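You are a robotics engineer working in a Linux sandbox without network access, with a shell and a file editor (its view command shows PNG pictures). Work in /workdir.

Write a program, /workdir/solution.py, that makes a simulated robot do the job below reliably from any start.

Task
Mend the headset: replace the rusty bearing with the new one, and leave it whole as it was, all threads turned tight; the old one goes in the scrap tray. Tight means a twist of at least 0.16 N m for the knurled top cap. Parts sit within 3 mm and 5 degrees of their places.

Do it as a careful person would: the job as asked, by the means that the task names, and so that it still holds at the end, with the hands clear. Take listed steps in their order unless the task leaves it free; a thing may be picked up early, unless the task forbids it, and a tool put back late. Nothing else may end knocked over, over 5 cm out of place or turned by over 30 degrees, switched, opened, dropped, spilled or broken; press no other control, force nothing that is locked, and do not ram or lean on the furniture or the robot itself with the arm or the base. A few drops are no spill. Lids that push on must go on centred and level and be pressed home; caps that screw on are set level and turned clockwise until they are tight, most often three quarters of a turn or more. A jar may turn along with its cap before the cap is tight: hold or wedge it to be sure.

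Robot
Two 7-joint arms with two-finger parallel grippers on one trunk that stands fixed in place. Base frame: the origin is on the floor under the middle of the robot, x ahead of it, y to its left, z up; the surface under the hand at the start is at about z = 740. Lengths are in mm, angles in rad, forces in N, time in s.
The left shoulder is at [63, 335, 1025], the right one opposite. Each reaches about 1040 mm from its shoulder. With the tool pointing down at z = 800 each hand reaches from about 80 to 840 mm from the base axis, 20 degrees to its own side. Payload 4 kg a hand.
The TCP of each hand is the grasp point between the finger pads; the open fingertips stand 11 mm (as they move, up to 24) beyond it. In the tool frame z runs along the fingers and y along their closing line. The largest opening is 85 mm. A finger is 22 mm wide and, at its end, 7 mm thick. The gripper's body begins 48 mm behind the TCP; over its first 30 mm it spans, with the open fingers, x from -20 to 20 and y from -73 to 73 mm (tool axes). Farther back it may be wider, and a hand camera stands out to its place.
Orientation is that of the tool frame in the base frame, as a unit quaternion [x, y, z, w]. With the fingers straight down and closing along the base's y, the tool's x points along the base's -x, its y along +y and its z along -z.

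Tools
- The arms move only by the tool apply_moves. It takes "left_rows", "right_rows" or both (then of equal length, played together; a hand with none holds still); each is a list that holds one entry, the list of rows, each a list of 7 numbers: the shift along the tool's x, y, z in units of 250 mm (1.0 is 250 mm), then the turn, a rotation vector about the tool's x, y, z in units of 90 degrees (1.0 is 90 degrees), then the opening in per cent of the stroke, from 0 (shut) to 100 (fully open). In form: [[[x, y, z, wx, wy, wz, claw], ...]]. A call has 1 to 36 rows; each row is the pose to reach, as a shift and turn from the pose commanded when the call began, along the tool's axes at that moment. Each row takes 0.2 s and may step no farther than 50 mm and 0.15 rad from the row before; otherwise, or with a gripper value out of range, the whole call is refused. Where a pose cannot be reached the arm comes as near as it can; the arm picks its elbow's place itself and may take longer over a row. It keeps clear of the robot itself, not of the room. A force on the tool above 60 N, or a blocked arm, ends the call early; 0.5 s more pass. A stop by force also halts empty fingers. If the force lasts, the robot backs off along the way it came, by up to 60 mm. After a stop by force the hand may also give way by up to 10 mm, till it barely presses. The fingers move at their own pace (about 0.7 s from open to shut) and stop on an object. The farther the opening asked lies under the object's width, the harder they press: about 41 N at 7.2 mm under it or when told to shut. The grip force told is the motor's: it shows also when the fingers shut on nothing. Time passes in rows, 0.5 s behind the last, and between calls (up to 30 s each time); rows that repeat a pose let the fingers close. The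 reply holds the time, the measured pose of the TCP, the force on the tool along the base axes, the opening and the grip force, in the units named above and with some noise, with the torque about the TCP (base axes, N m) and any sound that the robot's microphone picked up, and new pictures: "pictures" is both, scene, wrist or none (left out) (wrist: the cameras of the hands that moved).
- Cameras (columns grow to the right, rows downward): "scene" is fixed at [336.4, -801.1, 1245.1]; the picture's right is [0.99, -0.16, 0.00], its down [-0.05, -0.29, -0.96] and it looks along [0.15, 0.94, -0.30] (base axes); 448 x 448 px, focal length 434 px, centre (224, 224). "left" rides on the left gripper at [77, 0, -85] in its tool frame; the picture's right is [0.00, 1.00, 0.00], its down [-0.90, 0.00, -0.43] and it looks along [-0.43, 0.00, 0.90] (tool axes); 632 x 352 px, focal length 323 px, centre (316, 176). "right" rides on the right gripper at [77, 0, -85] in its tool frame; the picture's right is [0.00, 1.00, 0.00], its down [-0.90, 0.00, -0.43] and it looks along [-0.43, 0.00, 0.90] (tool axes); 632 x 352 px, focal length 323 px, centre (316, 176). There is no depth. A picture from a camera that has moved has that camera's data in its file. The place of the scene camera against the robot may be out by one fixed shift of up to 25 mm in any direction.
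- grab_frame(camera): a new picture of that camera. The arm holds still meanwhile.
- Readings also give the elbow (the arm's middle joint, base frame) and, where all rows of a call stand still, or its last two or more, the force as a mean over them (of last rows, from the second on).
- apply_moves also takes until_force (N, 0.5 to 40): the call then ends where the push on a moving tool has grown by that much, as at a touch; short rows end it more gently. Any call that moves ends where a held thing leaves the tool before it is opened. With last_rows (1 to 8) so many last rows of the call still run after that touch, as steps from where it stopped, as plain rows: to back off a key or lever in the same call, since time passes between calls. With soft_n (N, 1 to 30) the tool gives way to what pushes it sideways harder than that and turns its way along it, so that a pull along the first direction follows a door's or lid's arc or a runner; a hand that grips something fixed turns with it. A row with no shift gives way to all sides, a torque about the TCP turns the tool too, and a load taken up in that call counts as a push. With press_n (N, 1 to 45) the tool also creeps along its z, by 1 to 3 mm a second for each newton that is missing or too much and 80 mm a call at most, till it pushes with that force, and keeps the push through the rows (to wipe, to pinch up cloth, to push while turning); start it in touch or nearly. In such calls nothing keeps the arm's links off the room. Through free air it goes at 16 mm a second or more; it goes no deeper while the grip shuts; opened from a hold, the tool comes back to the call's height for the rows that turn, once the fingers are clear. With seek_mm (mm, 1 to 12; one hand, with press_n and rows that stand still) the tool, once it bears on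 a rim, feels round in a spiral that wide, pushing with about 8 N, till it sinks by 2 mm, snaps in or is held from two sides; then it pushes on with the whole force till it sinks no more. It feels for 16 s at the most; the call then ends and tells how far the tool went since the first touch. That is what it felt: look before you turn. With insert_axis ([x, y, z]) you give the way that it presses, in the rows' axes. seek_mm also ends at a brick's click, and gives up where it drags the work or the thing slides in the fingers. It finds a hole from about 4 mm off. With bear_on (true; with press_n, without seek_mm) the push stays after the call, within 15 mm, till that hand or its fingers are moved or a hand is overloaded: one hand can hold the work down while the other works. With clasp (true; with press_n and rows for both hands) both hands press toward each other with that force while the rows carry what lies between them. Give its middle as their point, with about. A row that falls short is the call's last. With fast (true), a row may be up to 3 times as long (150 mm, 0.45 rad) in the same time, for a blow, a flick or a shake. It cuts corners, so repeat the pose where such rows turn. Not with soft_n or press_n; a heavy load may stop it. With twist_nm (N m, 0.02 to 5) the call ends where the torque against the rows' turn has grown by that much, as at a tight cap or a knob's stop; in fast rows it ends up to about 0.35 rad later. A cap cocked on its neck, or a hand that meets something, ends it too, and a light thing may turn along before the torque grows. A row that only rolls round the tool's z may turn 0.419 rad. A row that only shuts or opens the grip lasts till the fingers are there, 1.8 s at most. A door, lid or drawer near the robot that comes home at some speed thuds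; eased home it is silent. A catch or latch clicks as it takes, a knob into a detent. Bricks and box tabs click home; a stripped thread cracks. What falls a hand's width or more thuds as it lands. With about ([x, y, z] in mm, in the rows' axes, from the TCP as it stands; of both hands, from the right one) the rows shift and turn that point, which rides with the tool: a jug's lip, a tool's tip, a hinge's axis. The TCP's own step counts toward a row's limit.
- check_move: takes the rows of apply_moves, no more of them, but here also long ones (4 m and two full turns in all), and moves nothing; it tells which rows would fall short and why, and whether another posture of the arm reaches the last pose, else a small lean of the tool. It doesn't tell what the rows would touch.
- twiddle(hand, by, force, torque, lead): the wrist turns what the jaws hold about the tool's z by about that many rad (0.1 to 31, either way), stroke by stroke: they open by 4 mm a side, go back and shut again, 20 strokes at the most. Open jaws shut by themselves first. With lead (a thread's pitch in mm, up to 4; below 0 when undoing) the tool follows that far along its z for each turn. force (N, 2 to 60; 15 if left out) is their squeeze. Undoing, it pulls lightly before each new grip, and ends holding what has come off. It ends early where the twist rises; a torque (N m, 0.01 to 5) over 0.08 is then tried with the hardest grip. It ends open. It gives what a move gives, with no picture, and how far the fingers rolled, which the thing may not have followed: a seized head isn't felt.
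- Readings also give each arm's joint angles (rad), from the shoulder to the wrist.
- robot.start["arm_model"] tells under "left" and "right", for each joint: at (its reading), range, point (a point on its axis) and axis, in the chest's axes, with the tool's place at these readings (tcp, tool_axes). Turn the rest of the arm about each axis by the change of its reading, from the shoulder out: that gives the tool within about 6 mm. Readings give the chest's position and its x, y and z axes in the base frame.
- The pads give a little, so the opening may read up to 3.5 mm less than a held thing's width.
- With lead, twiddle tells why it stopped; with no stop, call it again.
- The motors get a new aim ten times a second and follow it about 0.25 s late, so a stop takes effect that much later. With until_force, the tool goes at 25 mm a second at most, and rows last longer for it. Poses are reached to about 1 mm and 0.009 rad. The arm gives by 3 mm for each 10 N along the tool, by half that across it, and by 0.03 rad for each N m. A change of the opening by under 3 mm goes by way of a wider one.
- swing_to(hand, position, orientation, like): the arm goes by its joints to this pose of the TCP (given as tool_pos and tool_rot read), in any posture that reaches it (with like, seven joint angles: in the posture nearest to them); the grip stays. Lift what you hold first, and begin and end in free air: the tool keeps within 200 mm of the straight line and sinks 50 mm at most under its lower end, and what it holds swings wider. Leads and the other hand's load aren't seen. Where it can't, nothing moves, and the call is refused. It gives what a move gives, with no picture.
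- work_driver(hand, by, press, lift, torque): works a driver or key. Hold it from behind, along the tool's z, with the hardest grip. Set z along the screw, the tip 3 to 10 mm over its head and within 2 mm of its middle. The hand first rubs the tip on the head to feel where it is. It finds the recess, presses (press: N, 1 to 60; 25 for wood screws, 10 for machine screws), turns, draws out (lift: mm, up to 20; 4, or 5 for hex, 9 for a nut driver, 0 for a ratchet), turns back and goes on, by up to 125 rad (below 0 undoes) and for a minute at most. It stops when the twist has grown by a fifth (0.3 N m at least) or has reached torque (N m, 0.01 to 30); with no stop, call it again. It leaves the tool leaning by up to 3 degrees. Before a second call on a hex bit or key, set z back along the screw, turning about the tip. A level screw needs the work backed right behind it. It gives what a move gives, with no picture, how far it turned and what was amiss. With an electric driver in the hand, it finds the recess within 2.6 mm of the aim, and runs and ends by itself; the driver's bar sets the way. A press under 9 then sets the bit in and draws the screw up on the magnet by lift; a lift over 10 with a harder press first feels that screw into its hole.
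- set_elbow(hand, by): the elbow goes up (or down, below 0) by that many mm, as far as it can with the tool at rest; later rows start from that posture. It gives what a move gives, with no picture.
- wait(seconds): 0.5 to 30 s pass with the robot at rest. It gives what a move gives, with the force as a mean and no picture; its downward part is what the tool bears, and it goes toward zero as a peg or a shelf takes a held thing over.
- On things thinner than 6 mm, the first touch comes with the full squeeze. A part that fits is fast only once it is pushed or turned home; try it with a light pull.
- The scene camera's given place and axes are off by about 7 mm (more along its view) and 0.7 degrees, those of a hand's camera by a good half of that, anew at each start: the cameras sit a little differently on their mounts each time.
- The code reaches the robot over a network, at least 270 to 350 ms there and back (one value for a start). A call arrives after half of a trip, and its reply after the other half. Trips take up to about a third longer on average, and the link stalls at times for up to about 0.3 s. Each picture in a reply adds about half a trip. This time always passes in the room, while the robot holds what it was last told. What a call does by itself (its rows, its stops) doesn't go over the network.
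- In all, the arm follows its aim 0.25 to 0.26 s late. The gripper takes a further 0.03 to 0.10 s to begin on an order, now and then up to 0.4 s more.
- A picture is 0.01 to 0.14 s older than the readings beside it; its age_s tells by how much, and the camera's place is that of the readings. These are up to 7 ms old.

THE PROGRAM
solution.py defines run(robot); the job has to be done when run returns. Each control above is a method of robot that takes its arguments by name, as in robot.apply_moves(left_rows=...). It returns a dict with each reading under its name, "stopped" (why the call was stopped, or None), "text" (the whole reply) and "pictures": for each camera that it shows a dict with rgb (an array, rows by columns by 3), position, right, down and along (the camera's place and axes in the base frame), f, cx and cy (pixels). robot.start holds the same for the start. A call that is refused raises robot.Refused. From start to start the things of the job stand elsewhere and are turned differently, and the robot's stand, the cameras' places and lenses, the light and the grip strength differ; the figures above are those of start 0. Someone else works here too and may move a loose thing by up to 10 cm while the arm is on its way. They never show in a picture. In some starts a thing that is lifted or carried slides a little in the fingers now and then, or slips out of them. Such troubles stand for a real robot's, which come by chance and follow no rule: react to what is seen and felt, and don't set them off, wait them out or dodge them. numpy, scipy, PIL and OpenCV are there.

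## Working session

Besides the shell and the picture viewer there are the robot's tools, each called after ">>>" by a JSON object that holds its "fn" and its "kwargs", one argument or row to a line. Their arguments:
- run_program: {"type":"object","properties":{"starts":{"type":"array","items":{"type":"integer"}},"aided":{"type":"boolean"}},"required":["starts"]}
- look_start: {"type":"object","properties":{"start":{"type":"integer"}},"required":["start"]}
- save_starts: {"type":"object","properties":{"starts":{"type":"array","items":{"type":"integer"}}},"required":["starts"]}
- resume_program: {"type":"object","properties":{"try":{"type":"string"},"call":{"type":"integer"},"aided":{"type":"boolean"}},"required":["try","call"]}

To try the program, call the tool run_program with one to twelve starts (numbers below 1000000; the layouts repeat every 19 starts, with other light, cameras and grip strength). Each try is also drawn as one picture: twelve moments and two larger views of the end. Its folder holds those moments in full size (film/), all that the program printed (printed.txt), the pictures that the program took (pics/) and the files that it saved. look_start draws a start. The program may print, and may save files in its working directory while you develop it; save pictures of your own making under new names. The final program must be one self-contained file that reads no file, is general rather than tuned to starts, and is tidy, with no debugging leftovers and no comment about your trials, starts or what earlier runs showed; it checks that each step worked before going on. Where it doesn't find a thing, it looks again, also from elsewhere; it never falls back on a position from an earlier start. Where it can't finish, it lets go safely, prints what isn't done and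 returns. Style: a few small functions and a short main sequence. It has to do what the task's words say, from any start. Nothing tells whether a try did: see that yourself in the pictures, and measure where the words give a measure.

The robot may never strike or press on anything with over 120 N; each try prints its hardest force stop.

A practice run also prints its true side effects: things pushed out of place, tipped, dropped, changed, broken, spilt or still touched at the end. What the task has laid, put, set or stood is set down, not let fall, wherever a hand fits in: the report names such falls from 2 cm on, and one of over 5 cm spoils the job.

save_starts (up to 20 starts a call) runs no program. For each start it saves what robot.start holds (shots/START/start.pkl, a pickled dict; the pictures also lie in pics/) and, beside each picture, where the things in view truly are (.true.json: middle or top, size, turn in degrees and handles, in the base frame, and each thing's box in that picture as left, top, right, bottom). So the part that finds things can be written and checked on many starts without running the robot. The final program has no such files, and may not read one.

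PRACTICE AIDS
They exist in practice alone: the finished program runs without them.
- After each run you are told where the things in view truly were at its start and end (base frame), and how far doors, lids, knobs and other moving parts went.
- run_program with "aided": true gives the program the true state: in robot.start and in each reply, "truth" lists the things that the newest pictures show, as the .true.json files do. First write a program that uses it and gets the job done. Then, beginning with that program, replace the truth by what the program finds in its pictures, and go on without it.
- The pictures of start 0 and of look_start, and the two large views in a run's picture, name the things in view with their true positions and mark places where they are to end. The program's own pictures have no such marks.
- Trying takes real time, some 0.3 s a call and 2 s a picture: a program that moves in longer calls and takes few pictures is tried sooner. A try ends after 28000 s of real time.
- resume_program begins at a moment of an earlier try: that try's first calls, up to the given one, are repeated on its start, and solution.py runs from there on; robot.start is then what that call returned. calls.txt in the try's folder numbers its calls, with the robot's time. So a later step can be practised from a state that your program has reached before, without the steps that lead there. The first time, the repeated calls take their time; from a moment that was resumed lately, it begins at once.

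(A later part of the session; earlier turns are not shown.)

>>> {"fn": "run_program", "kwargs": {
  "starts": [101,102,103,104,105,107,112,113,117,118,119,128]
}}

```text
start 101: the program ran to its end; ended at 1430 s after 491 calls; force stops 0; side effects: none; picture: runs/037_start101/film.png
truly, at the start (base frame, mm): new bearing middle [316.0, -170.0, 765.0], turned -90.0 degrees; black dust cover middle [501.0, -40.0, 982.0], turned -90.0 degrees; gold steerer spacer middle [501.0, -40.0, 993.0], turned -90.0 degrees; orange steerer spacer middle [501.0, -40.0, 1003.0], turned -90.0 degrees; teal collar clamp middle [501.0, -33.0, 1019.0], turned -90.0 degrees; knurled top cap middle [501.0, -40.0, 1031.0], turned -90.0 degrees; rusty bearing middle [501.0, -40.0, 972.0], turned -90.0 degrees; scrap tray top [331.0, 300.0, 756.0], turned 90.0 degrees; purple scooter frame middle [501.0, 263.0, 890.0], turned -90.0 degrees
truly, at the end (base frame, mm): new bearing middle [316.0, -170.0, 765.0], turned -90.0 degrees; blue compression ring middle [418.0, -244.0, 754.0], turned -80.0 degrees; black dust cover middle [301.0, -88.0, 757.0], turned -79.0 degrees; gold steerer spacer middle [322.0, 145.0, 757.0], turned -88.0 degrees; orange steerer spacer middle [321.0, 81.0, 757.0], turned -90.0 degrees; teal collar clamp middle [350.0, -243.0, 763.0], turned -91.0 degrees; knurled top cap middle [395.0, -170.0, 766.0], turned -93.0 degrees; rusty bearing middle [501.0, -40.0, 972.0], turned -90.0 degrees; scrap tray top [331.0, 300.0, 756.0], turned 90.0 degrees; purple scooter frame middle [501.0, 262.0, 890.0], turned -90.0 degrees
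t 1430.1 retries: examine(new bearing)=True

start 102: the program ran to its end; ended at 1439 s after 502 calls; force stops 0; side effects: none; picture: runs/037_start102/film.png
truly, at the start (base frame, mm): new bearing middle [466.0, -220.0, 765.0], turned -90.0 degrees; black dust cover middle [651.0, -90.0, 982.0], turned -90.0 degrees; gold steerer spacer middle [651.0, -90.0, 993.0], turned -90.0 degrees; orange steerer spacer middle [651.0, -90.0, 1003.0], turned -90.0 degrees; teal collar clamp middle [651.0, -83.0, 1019.0], turned -90.0 degrees; knurled top cap middle [651.0, -90.0, 1031.0], turned -90.0 degrees; rusty bearing middle [651.0, -90.0, 972.0], turned -90.0 degrees; scrap tray top [481.0, 250.0, 756.0], turned 90.0 degrees; purple scooter frame middle [651.0, 213.0, 890.0], turned -90.0 degrees
truly, at the end (base frame, mm): new bearing middle [466.0, -220.0, 765.0], turned -90.0 degrees; blue compression ring middle [569.0, -294.0, 754.0], turned -81.0 degrees; black dust cover middle [449.0, -139.0, 757.0], turned -79.0 degrees; gold steerer spacer middle [470.0, 94.0, 757.0], turned -90.0 degrees; orange steerer spacer middle [470.0, 30.0, 757.0], turned -91.0 degrees; teal collar clamp middle [501.0, -294.0, 763.0], turned -89.0 degrees; knurled top cap middle [545.0, -221.0, 766.0], turned -92.0 degrees; rusty bearing middle [650.0, -90.0, 972.0], turned -90.0 degrees; scrap tray top [481.0, 250.0, 756.0], turned 90.0 degrees; purple scooter frame middle [651.0, 212.0, 890.0], turned -90.0 degrees
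t 1438.5 retries: examine(new bearing)=True park(compression ring)@746

start 103: the program ran to its end; ended at 1386 s after 473 calls; force stops 0; side effects: none; picture: runs/037_start103/film.png
truly, at the start (base frame, mm): new bearing middle [316.0, -170.0, 765.0], turned -90.0 degrees; black dust cover middle [501.0, -40.0, 982.0], turned -90.0 degrees; gold steerer spacer middle [501.0, -40.0, 993.0], turned -90.0 degrees; orange steerer spacer middle [501.0, -40.0, 1003.0], turned -90.0 degrees; teal collar clamp middle [501.0, -33.0, 1019.0], turned -90.0 degrees; knurled top cap middle [501.0, -40.0, 1031.0], turned -90.0 degrees; rusty bearing middle [501.0, -40.0, 972.0], turned -90.0 degrees; scrap tray top [331.0, 300.0, 756.0], turned 90.0 degrees; purple scooter frame middle [501.0, 263.0, 890.0], turned -90.0 degrees
truly, at the end (base frame, mm): new bearing middle [316.0, -170.0, 765.0], turned -90.0 degrees; blue compression ring middle [420.0, -245.0, 754.0], turned -80.0 degrees; black dust cover middle [301.0, -89.0, 757.0], turned -86.0 degrees; gold steerer spacer middle [320.0, 146.0, 757.0], turned -89.0 degrees; orange steerer spacer middle [323.0, 81.0, 757.0], turned -90.0 degrees; teal collar clamp middle [351.0, -244.0, 763.0], turned -89.0 degrees; knurled top cap middle [397.0, -170.0, 766.0], turned -92.0 degrees; rusty bearing middle [501.0, -40.0, 972.0], turned -88.0 degrees; scrap tray top [331.0, 300.0, 756.0], turned 90.0 degrees; purple scooter frame middle [501.0, 263.0, 890.0], turned -90.0 degrees
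t 1385.6 retries: examine(new bearing)=True

start 104: the program ran to its end; ended at 1368 s after 474 calls; force stops 0; side effects: none; picture: runs/037_start104/film.png
truly, at the start (base frame, mm): new bearing middle [316.0, -170.0, 765.0], turned -90.0 degrees; black dust cover middle [501.0, -40.0, 982.0], turned -90.0 degrees; gold steerer spacer middle [501.0, -40.0, 993.0], turned -90.0 degrees; orange steerer spacer middle [501.0, -40.0, 1003.0], turned -90.0 degrees; teal collar clamp middle [501.0, -33.0, 1019.0], turned -90.0 degrees; knurled top cap middle [501.0, -40.0, 1031.0], turned -90.0 degrees; rusty bearing middle [501.0, -40.0, 972.0], turned -90.0 degrees; scrap tray top [331.0, 300.0, 756.0], turned 90.0 degrees; purple scooter frame middle [501.0, 263.0, 890.0], turned -90.0 degrees
truly, at the end (base frame, mm): new bearing middle [316.0, -170.0, 765.0], turned -90.0 degrees; blue compression ring middle [419.0, -244.0, 754.0], turned -80.0 degrees; black dust cover middle [300.0, -90.0, 757.0], turned -82.0 degrees; gold steerer spacer middle [320.0, 143.0, 757.0], turned -88.0 degrees; orange steerer spacer middle [320.0, 80.0, 757.0], turned -89.0 degrees; teal collar clamp middle [350.0, -242.0, 763.0], turned -90.0 degrees; knurled top cap middle [398.0, -170.0, 766.0], turned -94.0 degrees; rusty bearing middle [501.0, -40.0, 972.0], turned -90.0 degrees; scrap tray top [331.0, 300.0, 756.0], turned 90.0 degrees; purple scooter frame middle [501.0, 263.0, 890.0], turned -90.0 degrees
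t 1367.3 retries: examine(new bearing)=True

start 105: the program ran to its end; ended at 1338 s after 472 calls; force stops 0; side effects: none; picture: runs/037_start105/film.png
truly, at the start (base frame, mm): new bearing middle [316.0, -120.0, 765.0], turned -90.0 degrees; black dust cover middle [501.0, 10.0, 982.0], turned -90.0 degrees; gold steerer spacer middle [501.0, 10.0, 993.0], turned -90.0 degrees; orange steerer spacer middle [501.0, 10.0, 1003.0], turned -90.0 degrees; teal collar clamp middle [501.0, 17.0, 1019.0], turned -90.0 degrees; knurled top cap middle [501.0, 10.0, 1031.0], turned -90.0 degrees; rusty bearing middle [501.0, 10.0, 972.0], turned -90.0 degrees; scrap tray top [331.0, 350.0, 756.0], turned 90.0 degrees; purple scooter frame middle [501.0, 313.0, 890.0], turned -90.0 degrees
truly, at the end (base frame, mm): new bearing middle [316.0, -120.0, 765.0], turned -90.0 degrees; blue compression ring middle [420.0, -194.0, 754.0], turned -81.0 degrees; black dust cover middle [302.0, -38.0, 757.0], turned -87.0 degrees; gold steerer spacer middle [321.0, 195.0, 757.0], turned -90.0 degrees; orange steerer spacer middle [321.0, 131.0, 757.0], turned -89.0 degrees; teal collar clamp middle [351.0, -193.0, 763.0], turned -90.0 degrees; knurled top cap middle [395.0, -120.0, 766.0], turned -95.0 degrees; rusty bearing middle [502.0, 10.0, 972.0], turned -90.0 degrees; scrap tray top [331.0, 350.0, 756.0], turned 90.0 degrees; purple scooter frame middle [501.0, 313.0, 890.0], turned -90.0 degrees
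t 1338.0 retries: examine(new bearing)=True

start 107: the program ran to its end; ended at 1530 s after 502 calls; force stops 0; side effects: none; picture: runs/037_start107/film.png
truly, at the start (base frame, mm): new bearing middle [466.0, -220.0, 765.0], turned -90.0 degrees; black dust cover middle [651.0, -90.0, 982.0], turned -90.0 degrees; gold steerer spacer middle [651.0, -90.0, 993.0], turned -90.0 degrees; orange steerer spacer middle [651.0, -90.0, 1003.0], turned -90.0 degrees; teal collar clamp middle [651.0, -83.0, 1019.0], turned -90.0 degrees; knurled top cap middle [651.0, -90.0, 1031.0], turned -90.0 degrees; rusty bearing middle [651.0, -90.0, 972.0], turned -90.0 degrees; scrap tray top [481.0, 250.0, 756.0], turned 90.0 degrees; purple scooter frame middle [651.0, 213.0, 890.0], turned -90.0 degrees
truly, at the end (base frame, mm): new bearing middle [466.0, -220.0, 765.0], turned -90.0 degrees; blue compression ring middle [451.0, -140.0, 754.0], turned -61.0 degrees; black dust cover middle [571.0, -295.0, 757.0], turned -80.0 degrees; gold steerer spacer middle [471.0, 96.0, 757.0], turned -88.0 degrees; orange steerer spacer middle [471.0, 30.0, 757.0], turned -89.0 degrees; teal collar clamp middle [501.0, -294.0, 763.0], turned -90.0 degrees; knurled top cap middle [546.0, -219.0, 766.0], turned -94.0 degrees; rusty bearing middle [651.0, -89.0, 972.0], turned -88.0 degrees; scrap tray top [481.0, 250.0, 756.0], turned 90.0 degrees; purple scooter frame middle [651.0, 213.0, 890.0], turned -90.0 degrees
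t 1529.7 retries: examine(new bearing)=True examine(compression ring)=True

start 112: the program ran to its end; ended at 1384 s after 446 calls; force stops 0; side effects: none; picture: runs/037_start112/film.png
truly, at the start (base frame, mm): new bearing middle [466.0, -220.0, 765.0], turned -90.0 degrees; black dust cover middle [651.0, -90.0, 982.0], turned -90.0 degrees; gold steerer spacer middle [651.0, -90.0, 993.0], turned -90.0 degrees; orange steerer spacer middle [651.0, -90.0, 1003.0], turned -90.0 degrees; teal collar clamp middle [651.0, -83.0, 1019.0], turned -90.0 degrees; knurled top cap middle [651.0, -90.0, 1031.0], turned -90.0 degrees; rusty bearing middle [651.0, -90.0, 972.0], turned -90.0 degrees; scrap tray top [481.0, 250.0, 756.0], turned 90.0 degrees; purple scooter frame middle [651.0, 213.0, 890.0], turned -90.0 degrees
truly, at the end (base frame, mm): new bearing middle [466.0, -220.0, 765.0], turned -90.0 degrees; blue compression ring middle [570.0, -294.0, 754.0], turned -80.0 degrees; black dust cover middle [449.0, -138.0, 757.0], turned -80.0 degrees; gold steerer spacer middle [470.0, 94.0, 757.0], turned -88.0 degrees; orange steerer spacer middle [472.0, 30.0, 757.0], turned -90.0 degrees; teal collar clamp middle [502.0, -294.0, 763.0], turned -89.0 degrees; knurled top cap middle [546.0, -219.0, 766.0], turned -93.0 degrees; rusty bearing middle [651.0, -90.0, 972.0], turned -88.0 degrees; scrap tray top [481.0, 250.0, 756.0], turned 90.0 degrees; purple scooter frame middle [651.0, 213.0, 890.0], turned -90.0 degrees
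t 1383.6 retries: examine(new bearing)=True

start 113: the program ran to its end; ended at 1383 s after 478 calls; force stops 0; side effects: none; picture: runs/037_start113/film.png
truly, at the start (base frame, mm): new bearing middle [416.0, -220.0, 765.0], turned -90.0 degrees; black dust cover middle [601.0, -89.0, 982.0], turned -90.0 degrees; gold steerer spacer middle [601.0, -89.0, 993.0], turned -90.0 degrees; orange steerer spacer middle [601.0, -89.0, 1003.0], turned -90.0 degrees; teal collar clamp middle [601.0, -83.0, 1019.0], turned -90.0 degrees; knurled top cap middle [601.0, -89.0, 1031.0], turned -90.0 degrees; rusty bearing middle [601.0, -89.0, 972.0], turned -90.0 degrees; scrap tray top [431.0, 250.0, 756.0], turned 90.0 degrees; purple scooter frame middle [601.0, 213.0, 890.0], turned -90.0 degrees; scrap tray middle [431.0, 250.0, 764.0], turned -90.0 degrees
truly, at the end (base frame, mm): new bearing middle [416.0, -220.0, 765.0], turned -90.0 degrees; blue compression ring middle [520.0, -293.0, 754.0], turned -80.0 degrees; black dust cover middle [399.0, -138.0, 757.0], turned -81.0 degrees; gold steerer spacer middle [421.0, 96.0, 757.0], turned -90.0 degrees; orange steerer spacer middle [420.0, 31.0, 757.0], turned -77.0 degrees; teal collar clamp middle [453.0, -293.0, 763.0], turned -89.0 degrees; knurled top cap middle [497.0, -219.0, 766.0], turned -92.0 degrees; rusty bearing middle [601.0, -89.0, 972.0], turned -90.0 degrees; scrap tray top [431.0, 250.0, 756.0], turned 90.0 degrees; purple scooter frame middle [601.0, 213.0, 890.0], turned -90.0 degrees
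t 1383.3 retries: examine(new bearing)=True

start 117: the program ran to its end; ended at 1395 s after 469 calls; force stops 0; side effects: none; picture: runs/037_start117/film.png
truly, at the start (base frame, mm): new bearing middle [466.0, -220.0, 765.0], turned -90.0 degrees; black dust cover middle [651.0, -89.0, 982.0], turned -90.0 degrees; gold steerer spacer middle [651.0, -89.0, 993.0], turned -90.0 degrees; orange steerer spacer middle [651.0, -89.0, 1003.0], turned -90.0 degrees; teal collar clamp middle [651.0, -83.0, 1019.0], turned -90.0 degrees; knurled top cap middle [651.0, -89.0, 1031.0], turned -90.0 degrees; rusty bearing middle [651.0, -89.0, 972.0], turned -90.0 degrees; scrap tray top [481.0, 250.0, 756.0], turned 90.0 degrees; purple scooter frame middle [651.0, 213.0, 890.0], turned -90.0 degrees
truly, at the end (base frame, mm): new bearing middle [466.0, -220.0, 765.0], turned -90.0 degrees; blue compression ring middle [572.0, -294.0, 754.0], turned -80.0 degrees; black dust cover middle [452.0, -140.0, 757.0], turned -79.0 degrees; gold steerer spacer middle [473.0, 98.0, 757.0], turned -89.0 degrees; orange steerer spacer middle [472.0, 31.0, 757.0], turned -89.0 degrees; teal collar clamp middle [500.0, -295.0, 763.0], turned -90.0 degrees; knurled top cap middle [547.0, -218.0, 766.0], turned -93.0 degrees; rusty bearing middle [652.0, -89.0, 972.0], turned -90.0 degrees; scrap tray top [481.0, 250.0, 756.0], turned 90.0 degrees; purple scooter frame middle [651.0, 213.0, 890.0], turned -90.0 degrees
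t 1395.2 retries: examine(new bearing)=True

start 118: the program ran to its end; ended at 1375 s after 474 calls; force stops 0; side effects: none; picture: runs/037_start118/film.png
truly, at the start (base frame, mm): new bearing middle [416.0, -170.0, 765.0], turned -90.0 degrees; black dust cover middle [601.0, -40.0, 982.0], turned -90.0 degrees; gold steerer spacer middle [601.0, -40.0, 993.0], turned -90.0 degrees; orange steerer spacer middle [601.0, -40.0, 1003.0], turned -90.0 degrees; teal collar clamp middle [601.0, -33.0, 1019.0], turned -90.0 degrees; knurled top cap middle [601.0, -40.0, 1031.0], turned -90.0 degrees; rusty bearing middle [601.0, -40.0, 972.0], turned -90.0 degrees; scrap tray top [431.0, 300.0, 756.0], turned 90.0 degrees
truly, at the end (base frame, mm): new bearing middle [416.0, -170.0, 765.0], turned -90.0 degrees; blue compression ring middle [520.0, -245.0, 754.0], turned -81.0 degrees; black dust cover middle [402.0, -90.0, 757.0], turned -80.0 degrees; gold steerer spacer middle [421.0, 145.0, 757.0], turned -89.0 degrees; orange steerer spacer middle [422.0, 81.0, 757.0], turned -89.0 degrees; teal collar clamp middle [450.0, -243.0, 763.0], turned -90.0 degrees; knurled top cap middle [497.0, -171.0, 766.0], turned -95.0 degrees; rusty bearing middle [601.0, -40.0, 972.0], turned -90.0 degrees; scrap tray top [431.0, 300.0, 756.0], turned 90.0 degrees; purple scooter frame middle [601.0, 263.0, 890.0], turned -90.0 degrees
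t 1374.7 retries: examine(new bearing)=True

start 119: the program ran to its end; ended at 1555 s after 519 calls; force stops 0; side effects: none; picture: runs/037_start119/film.png
truly, at the start (base frame, mm): new bearing middle [466.0, -270.0, 765.0], turned -90.0 degrees; black dust cover middle [651.0, -139.0, 982.0], turned -90.0 degrees; gold steerer spacer middle [651.0, -139.0, 993.0], turned -90.0 degrees; orange steerer spacer middle [651.0, -139.0, 1003.0], turned -90.0 degrees; teal collar clamp middle [651.0, -133.0, 1019.0], turned -90.0 degrees; knurled top cap middle [651.0, -139.0, 1031.0], turned -90.0 degrees; rusty bearing middle [651.0, -139.0, 972.0], turned -90.0 degrees; scrap tray top [481.0, 200.0, 756.0], turned 90.0 degrees; purple scooter frame middle [651.0, 163.0, 890.0], turned -90.0 degrees; scrap tray middle [481.0, 200.0, 764.0], turned -90.0 degrees
truly, at the end (base frame, mm): new bearing middle [466.0, -270.0, 765.0], turned -90.0 degrees; blue compression ring middle [570.0, -344.0, 754.0], turned -80.0 degrees; black dust cover middle [451.0, -189.0, 757.0], turned -79.0 degrees; gold steerer spacer middle [470.0, 44.0, 757.0], turned -90.0 degrees; orange steerer spacer middle [471.0, -20.0, 757.0], turned -90.0 degrees; teal collar clamp middle [501.0, -343.0, 763.0], turned -90.0 degrees; knurled top cap middle [547.0, -272.0, 766.0], turned -95.0 degrees; rusty bearing middle [651.0, -140.0, 972.0], turned -92.0 degrees; scrap tray top [481.0, 200.0, 756.0], turned 90.0 degrees; purple scooter frame middle [651.0, 163.0, 890.0], turned -90.0 degrees
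t 1554.4 retries: examine(new bearing)=True

start 128: the program ran to its end; ended at 957 s after 238 calls; force stops 0; side effects: none; picture: runs/037_start128/film.png
truly, at the start (base frame, mm): new bearing middle [416.0, -170.0, 765.0], turned -90.0 degrees; black dust cover middle [601.0, -40.0, 982.0], turned -90.0 degrees; gold steerer spacer middle [601.0, -40.0, 993.0], turned -90.0 degrees; orange steerer spacer middle [601.0, -40.0, 1003.0], turned -90.0 degrees; teal collar clamp middle [601.0, -33.0, 1019.0], turned -90.0 degrees; knurled top cap middle [601.0, -40.0, 1031.0], turned -90.0 degrees; rusty bearing middle [601.0, -40.0, 972.0], turned -90.0 degrees; scrap tray top [431.0, 300.0, 756.0], turned 90.0 degrees; purple scooter frame middle [601.0, 263.0, 890.0], turned -90.0 degrees
truly, at the end (base frame, mm): new bearing middle [416.0, -170.0, 765.0], turned -90.0 degrees; blue compression ring middle [614.0, 215.0, 839.0], turned -25.0 degrees; black dust cover middle [421.0, 145.0, 763.0], turned -90.0 degrees; gold steerer spacer middle [421.0, 144.0, 757.0], turned -90.0 degrees; orange steerer spacer middle [421.0, 80.0, 757.0], turned -89.0 degrees; teal collar clamp middle [451.0, -244.0, 763.0], turned -91.0 degrees; knurled top cap middle [496.0, -170.0, 766.0], turned -93.0 degrees; rusty bearing middle [600.0, -40.0, 972.0], turned -90.0 degrees; scrap tray top [431.0, 300.0, 756.0], turned 90.0 degrees; purple scooter frame middle [601.0, 263.0, 890.0], turned -90.0 degrees; headset kit board middle [516.0, 130.0, 800.0], turned -90.0 degrees; scrap tray middle [431.0, 300.0, 764.0], turned -90.0 degrees
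Traceback (most recent call last):
  File "solution.py", line 1195, in run
    try: _run(spy)
         ~~~~^^^^^
  File "solution.py", line 1121, in run
    trials(job, job.ring, 24, out)
    ~~~~~~^^^^^^^^^^^^^^^^^^^^^^^^
  File "solution.py", line 1093, in trials
    if hand.holds(part) or job.take(part):
                           ~~~~~~~~^^^^^^
  File "solution.py", line 961, in take
    return self.pick_up(part)
           ~~~~~~~~~~~~^^^^^^
  File "solution.py", line 1173, in g
    try: r = f(*a, **k)
             ~^^^^^^^^^
  File "solution.py", line 790, in pick_up
    if not self.locate(part):
           ~~~~~~~~~~~^^^^^^
  File "solution.py", line 1173, in g
    try: r = f(*a, **k)
             ~^^^^^^^^^
  File "solution.py", line 637, in locate
    raise Stuck(f'the {part.name} is not to be seen')
<run_path>.Stuck: the compression ring is not to be seen

t 956.9 retries: examine(new bearing)=True examine(compression ring)=False pick_up(compression ring)@758 examine(compression ring)=False examine(compression ring)=False pick_up(compression ring)@859 examine(compression ring)=False examine(compression ring)=False
```

```bash
cd /workdir; ls; ls dev; ls runs | tail -30; cat dev/ins.py
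```

```text
__pycache__
dev
ds
mont.py
pics
runs
shots
solution.py
start0
summ.py
view
a.py
base.py
build.sh
cam.py
capset.pkl
capset.py
collect.py
dump.py
el.py
el2.py
ins.py
lg.py
m.py
main.py
motion.py
mounts.pkl
pa.py
pb.py
pc.py
pd.py
pe.py
pf.py
st.py
t1.py
t10.py
t11.py
t12.py
t13.py
t14.py
t2.py
t3.py
t4.py
t5.py
t6.py
t7.py
t8.py
t9.py
u1.py
u2.py
u3.py
u4.py
u5.py
u6.py
v1.py
v2.py
v3.py
v3b.py
v4.py
v5.py
v6.py
v6a.py
v7.py
vis.py
wrap.py
035_start119
035_start121
035_start126
035_start129
035_start131
035_start148
036_start118
036_start120
036_start122
036_start123
036_start124
036_start125
036_start127
036_start128
036_start130
036_start136
036_start138
036_start140
037_start101
037_start102
037_start103
037_start104
037_start105
037_start107
037_start112
037_start113
037_start117
037_start118
037_start119
037_start128


import json as _js
RNG = np.random.default_rng()
def _down(job, part, aim, rim, inside, force, step=1.5, **o):
    return job.hand.move(job.carrying(part, aim, inside - 4), step=step, until_force=force, **o)
def strat_A(job, part, aim, rim, inside, log):
    hand = job.hand
    hand.move(job.carrying(part, aim, rim + 3), job.carrying(part, aim, inside - 4), step=(5, 1.5), until_force=4); log()
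    if job.holds_above(part, inside):
        hand.shift((0, 0, -8), step=1.5, until_force=4); log()
    if job.holds_above(part, inside):
        hand.stay(press_n=8, seek_mm=2.5); log()
def strat_B(job, part, aim, rim, inside, log):
    hand = job.hand
    hand.move(job.carrying(part, aim, rim + 2), step=8)
    for k in range(8):
        if k > 1:
            hand.move(raised(hand.goal, hand.goal[2] + 2), job.carrying(part, aim + 0.8 * towards(137 * k), rim), step=5)
        hand.move(job.carrying(part, job.held_at() if k == 1 else aim + 0.8 * towards(137 * k) * (k > 1), inside - 4), step=1.2, until_force=4, soft_n=1); log()
        hand.resync(hand.reply, hand.gap)
        if not job.holds_above(part, inside): return
def strat_C(job, part, aim, rim, inside, log):
    hand = job.hand
    for k in range(12):
        at = aim + 0.45 * np.sqrt(k) * towards(137.5 * k)
        hand.move(job.carrying(part, job.held_at(), rim + 1) if k else job.carrying(part, at, rim + 1), job.carrying(part, at, rim + 1), step=8)
        _down(job, part, at, rim, inside, 2.5, 1.2); log()
        if not job.holds_above(part, inside): return
def strat_D(job, part, aim, rim, inside, log):
    hand = job.hand
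    at = aim
    for k in range(8):
        hand.move(job.carrying(part, job.held_at(), rim + 1) if k else job.carrying(part, at, rim + 1), job.carrying(part, at, rim + 1), step=8, hold=3)
        F0, T0 = vec(*hand.reply['right_ft_force']), vec(*hand.reply['right_ft_torque'])
        _down(job, part, at, rim, inside, 2.5, 1.2); log()
        if not job.holds_above(part, inside): return
        hand.resync(job.robot.apply_moves(right_rows=[[[0, 0, 0, 0, 0, 0, hand.gap / .85]] * 6], press_n=4, pictures='none'), hand.gap)
        F, T = vec(*hand.reply['right_ft_force']) - F0, vec(*hand.reply['right_ft_torque']) - T0
        Tc = T - np.cross((job.held_at() - hand.pos) / 1000, F)
        log(F=np.round(F, 1).tolist(), T=np.round(T, 3).tolist(), side=round(heading((-Tc[1], Tc[0]))))
        if not job.holds_above(part, inside): return
        at = job.held_at()[:2] + 0.7 * towards(heading((-Tc[1], Tc[0])))
def trials(job, part, count, out):
    hand, rim = job.hand, STEERER_TOP
    inside = rim - 5 - 3 * (part is job.cover)
    names = list(RNG.permutation(list('ABCD')))
    for n in range(count):
        for _ in range(8):
            if hand.holds(part) or job.take(part):
                job.look_from(raised(job.carrying(part, job.axis, rim + 15), HIGH))
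                if hand.holds(part):
                    job.check_hold(part)
                    if abs(job.held_tilt) <= 5 and job.held[2] > (19 if part is job.ring else 12): break
                    job.park(part)
        else: return
        name = names[n % 4]; err = (0.7, 1.2)[n // 4 % 2] * towards(RNG.uniform(0, 360)); held0 = job.held.copy()
        steps = []; t0 = hand.reply['t']
        def log(**k): steps.append(dict(p=np.round(job.held_at() - np.r_[job.axis, 0], 1).tolist(), s=bool(hand.stopped), **k))
        globals()['strat_' + name](job, part, job.axis + err, rim, inside, log)
        entered = hand.holds(part) and job.held_at()[2] < inside; t1 = hand.reply['t']
        soft = dict(soft_n=1) if name == 'B' else {}
        for _ in range(2):
            if entered and job.holds_above(part, 256):
                hand.move(job.carrying(part, job.held_at(), 252), step=4, until_force=9, **soft); hand.resync(hand.reply, hand.gap)
        deep = np.round(job.held_at() - np.r_[job.axis, 0], 1).tolist()
        job.lift_off(part)
        if hand.holds(part):
            hand.move(raised(hand.goal, HIGH), hold=1, pictures='wrist'); job.check_hold(part)
        print(_js.dumps(dict(part=part.name, name=str(name), err=np.round(err, 1).tolist(), steps=steps, entered=bool(entered), deep=deep, dt=round(t1 - t0, 1), holds=bool(hand.holds(part)), op=hand.opening, tilt=round(float(job.held_tilt), 1), slide=np.round(job.held - held0, 1).tolist(), t=t1)), file=out, flush=True)
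        if not hand.holds(part) and hand.opening > part.width - 9:
            hand.move(job.over(job.in_kit(*LANE), HIGH), job.over(job.free_spot(part), 45)); hand.grip(60); hand.shift((0, 0, 50))
def run(robot):
    job = Job(robot); out = open('ins.txt', 'w')
    job.survey()
    for part in [job.cap, job.clamp, job.orange, job.gold]: job.bring(part, job.park)
    job.bring(job.cover, job.park)
    trials(job, job.ring, 24, out)
    job.bring(job.ring, job.park)
    trials(job, job.cover, 16, out)
    job.withdraw()
```

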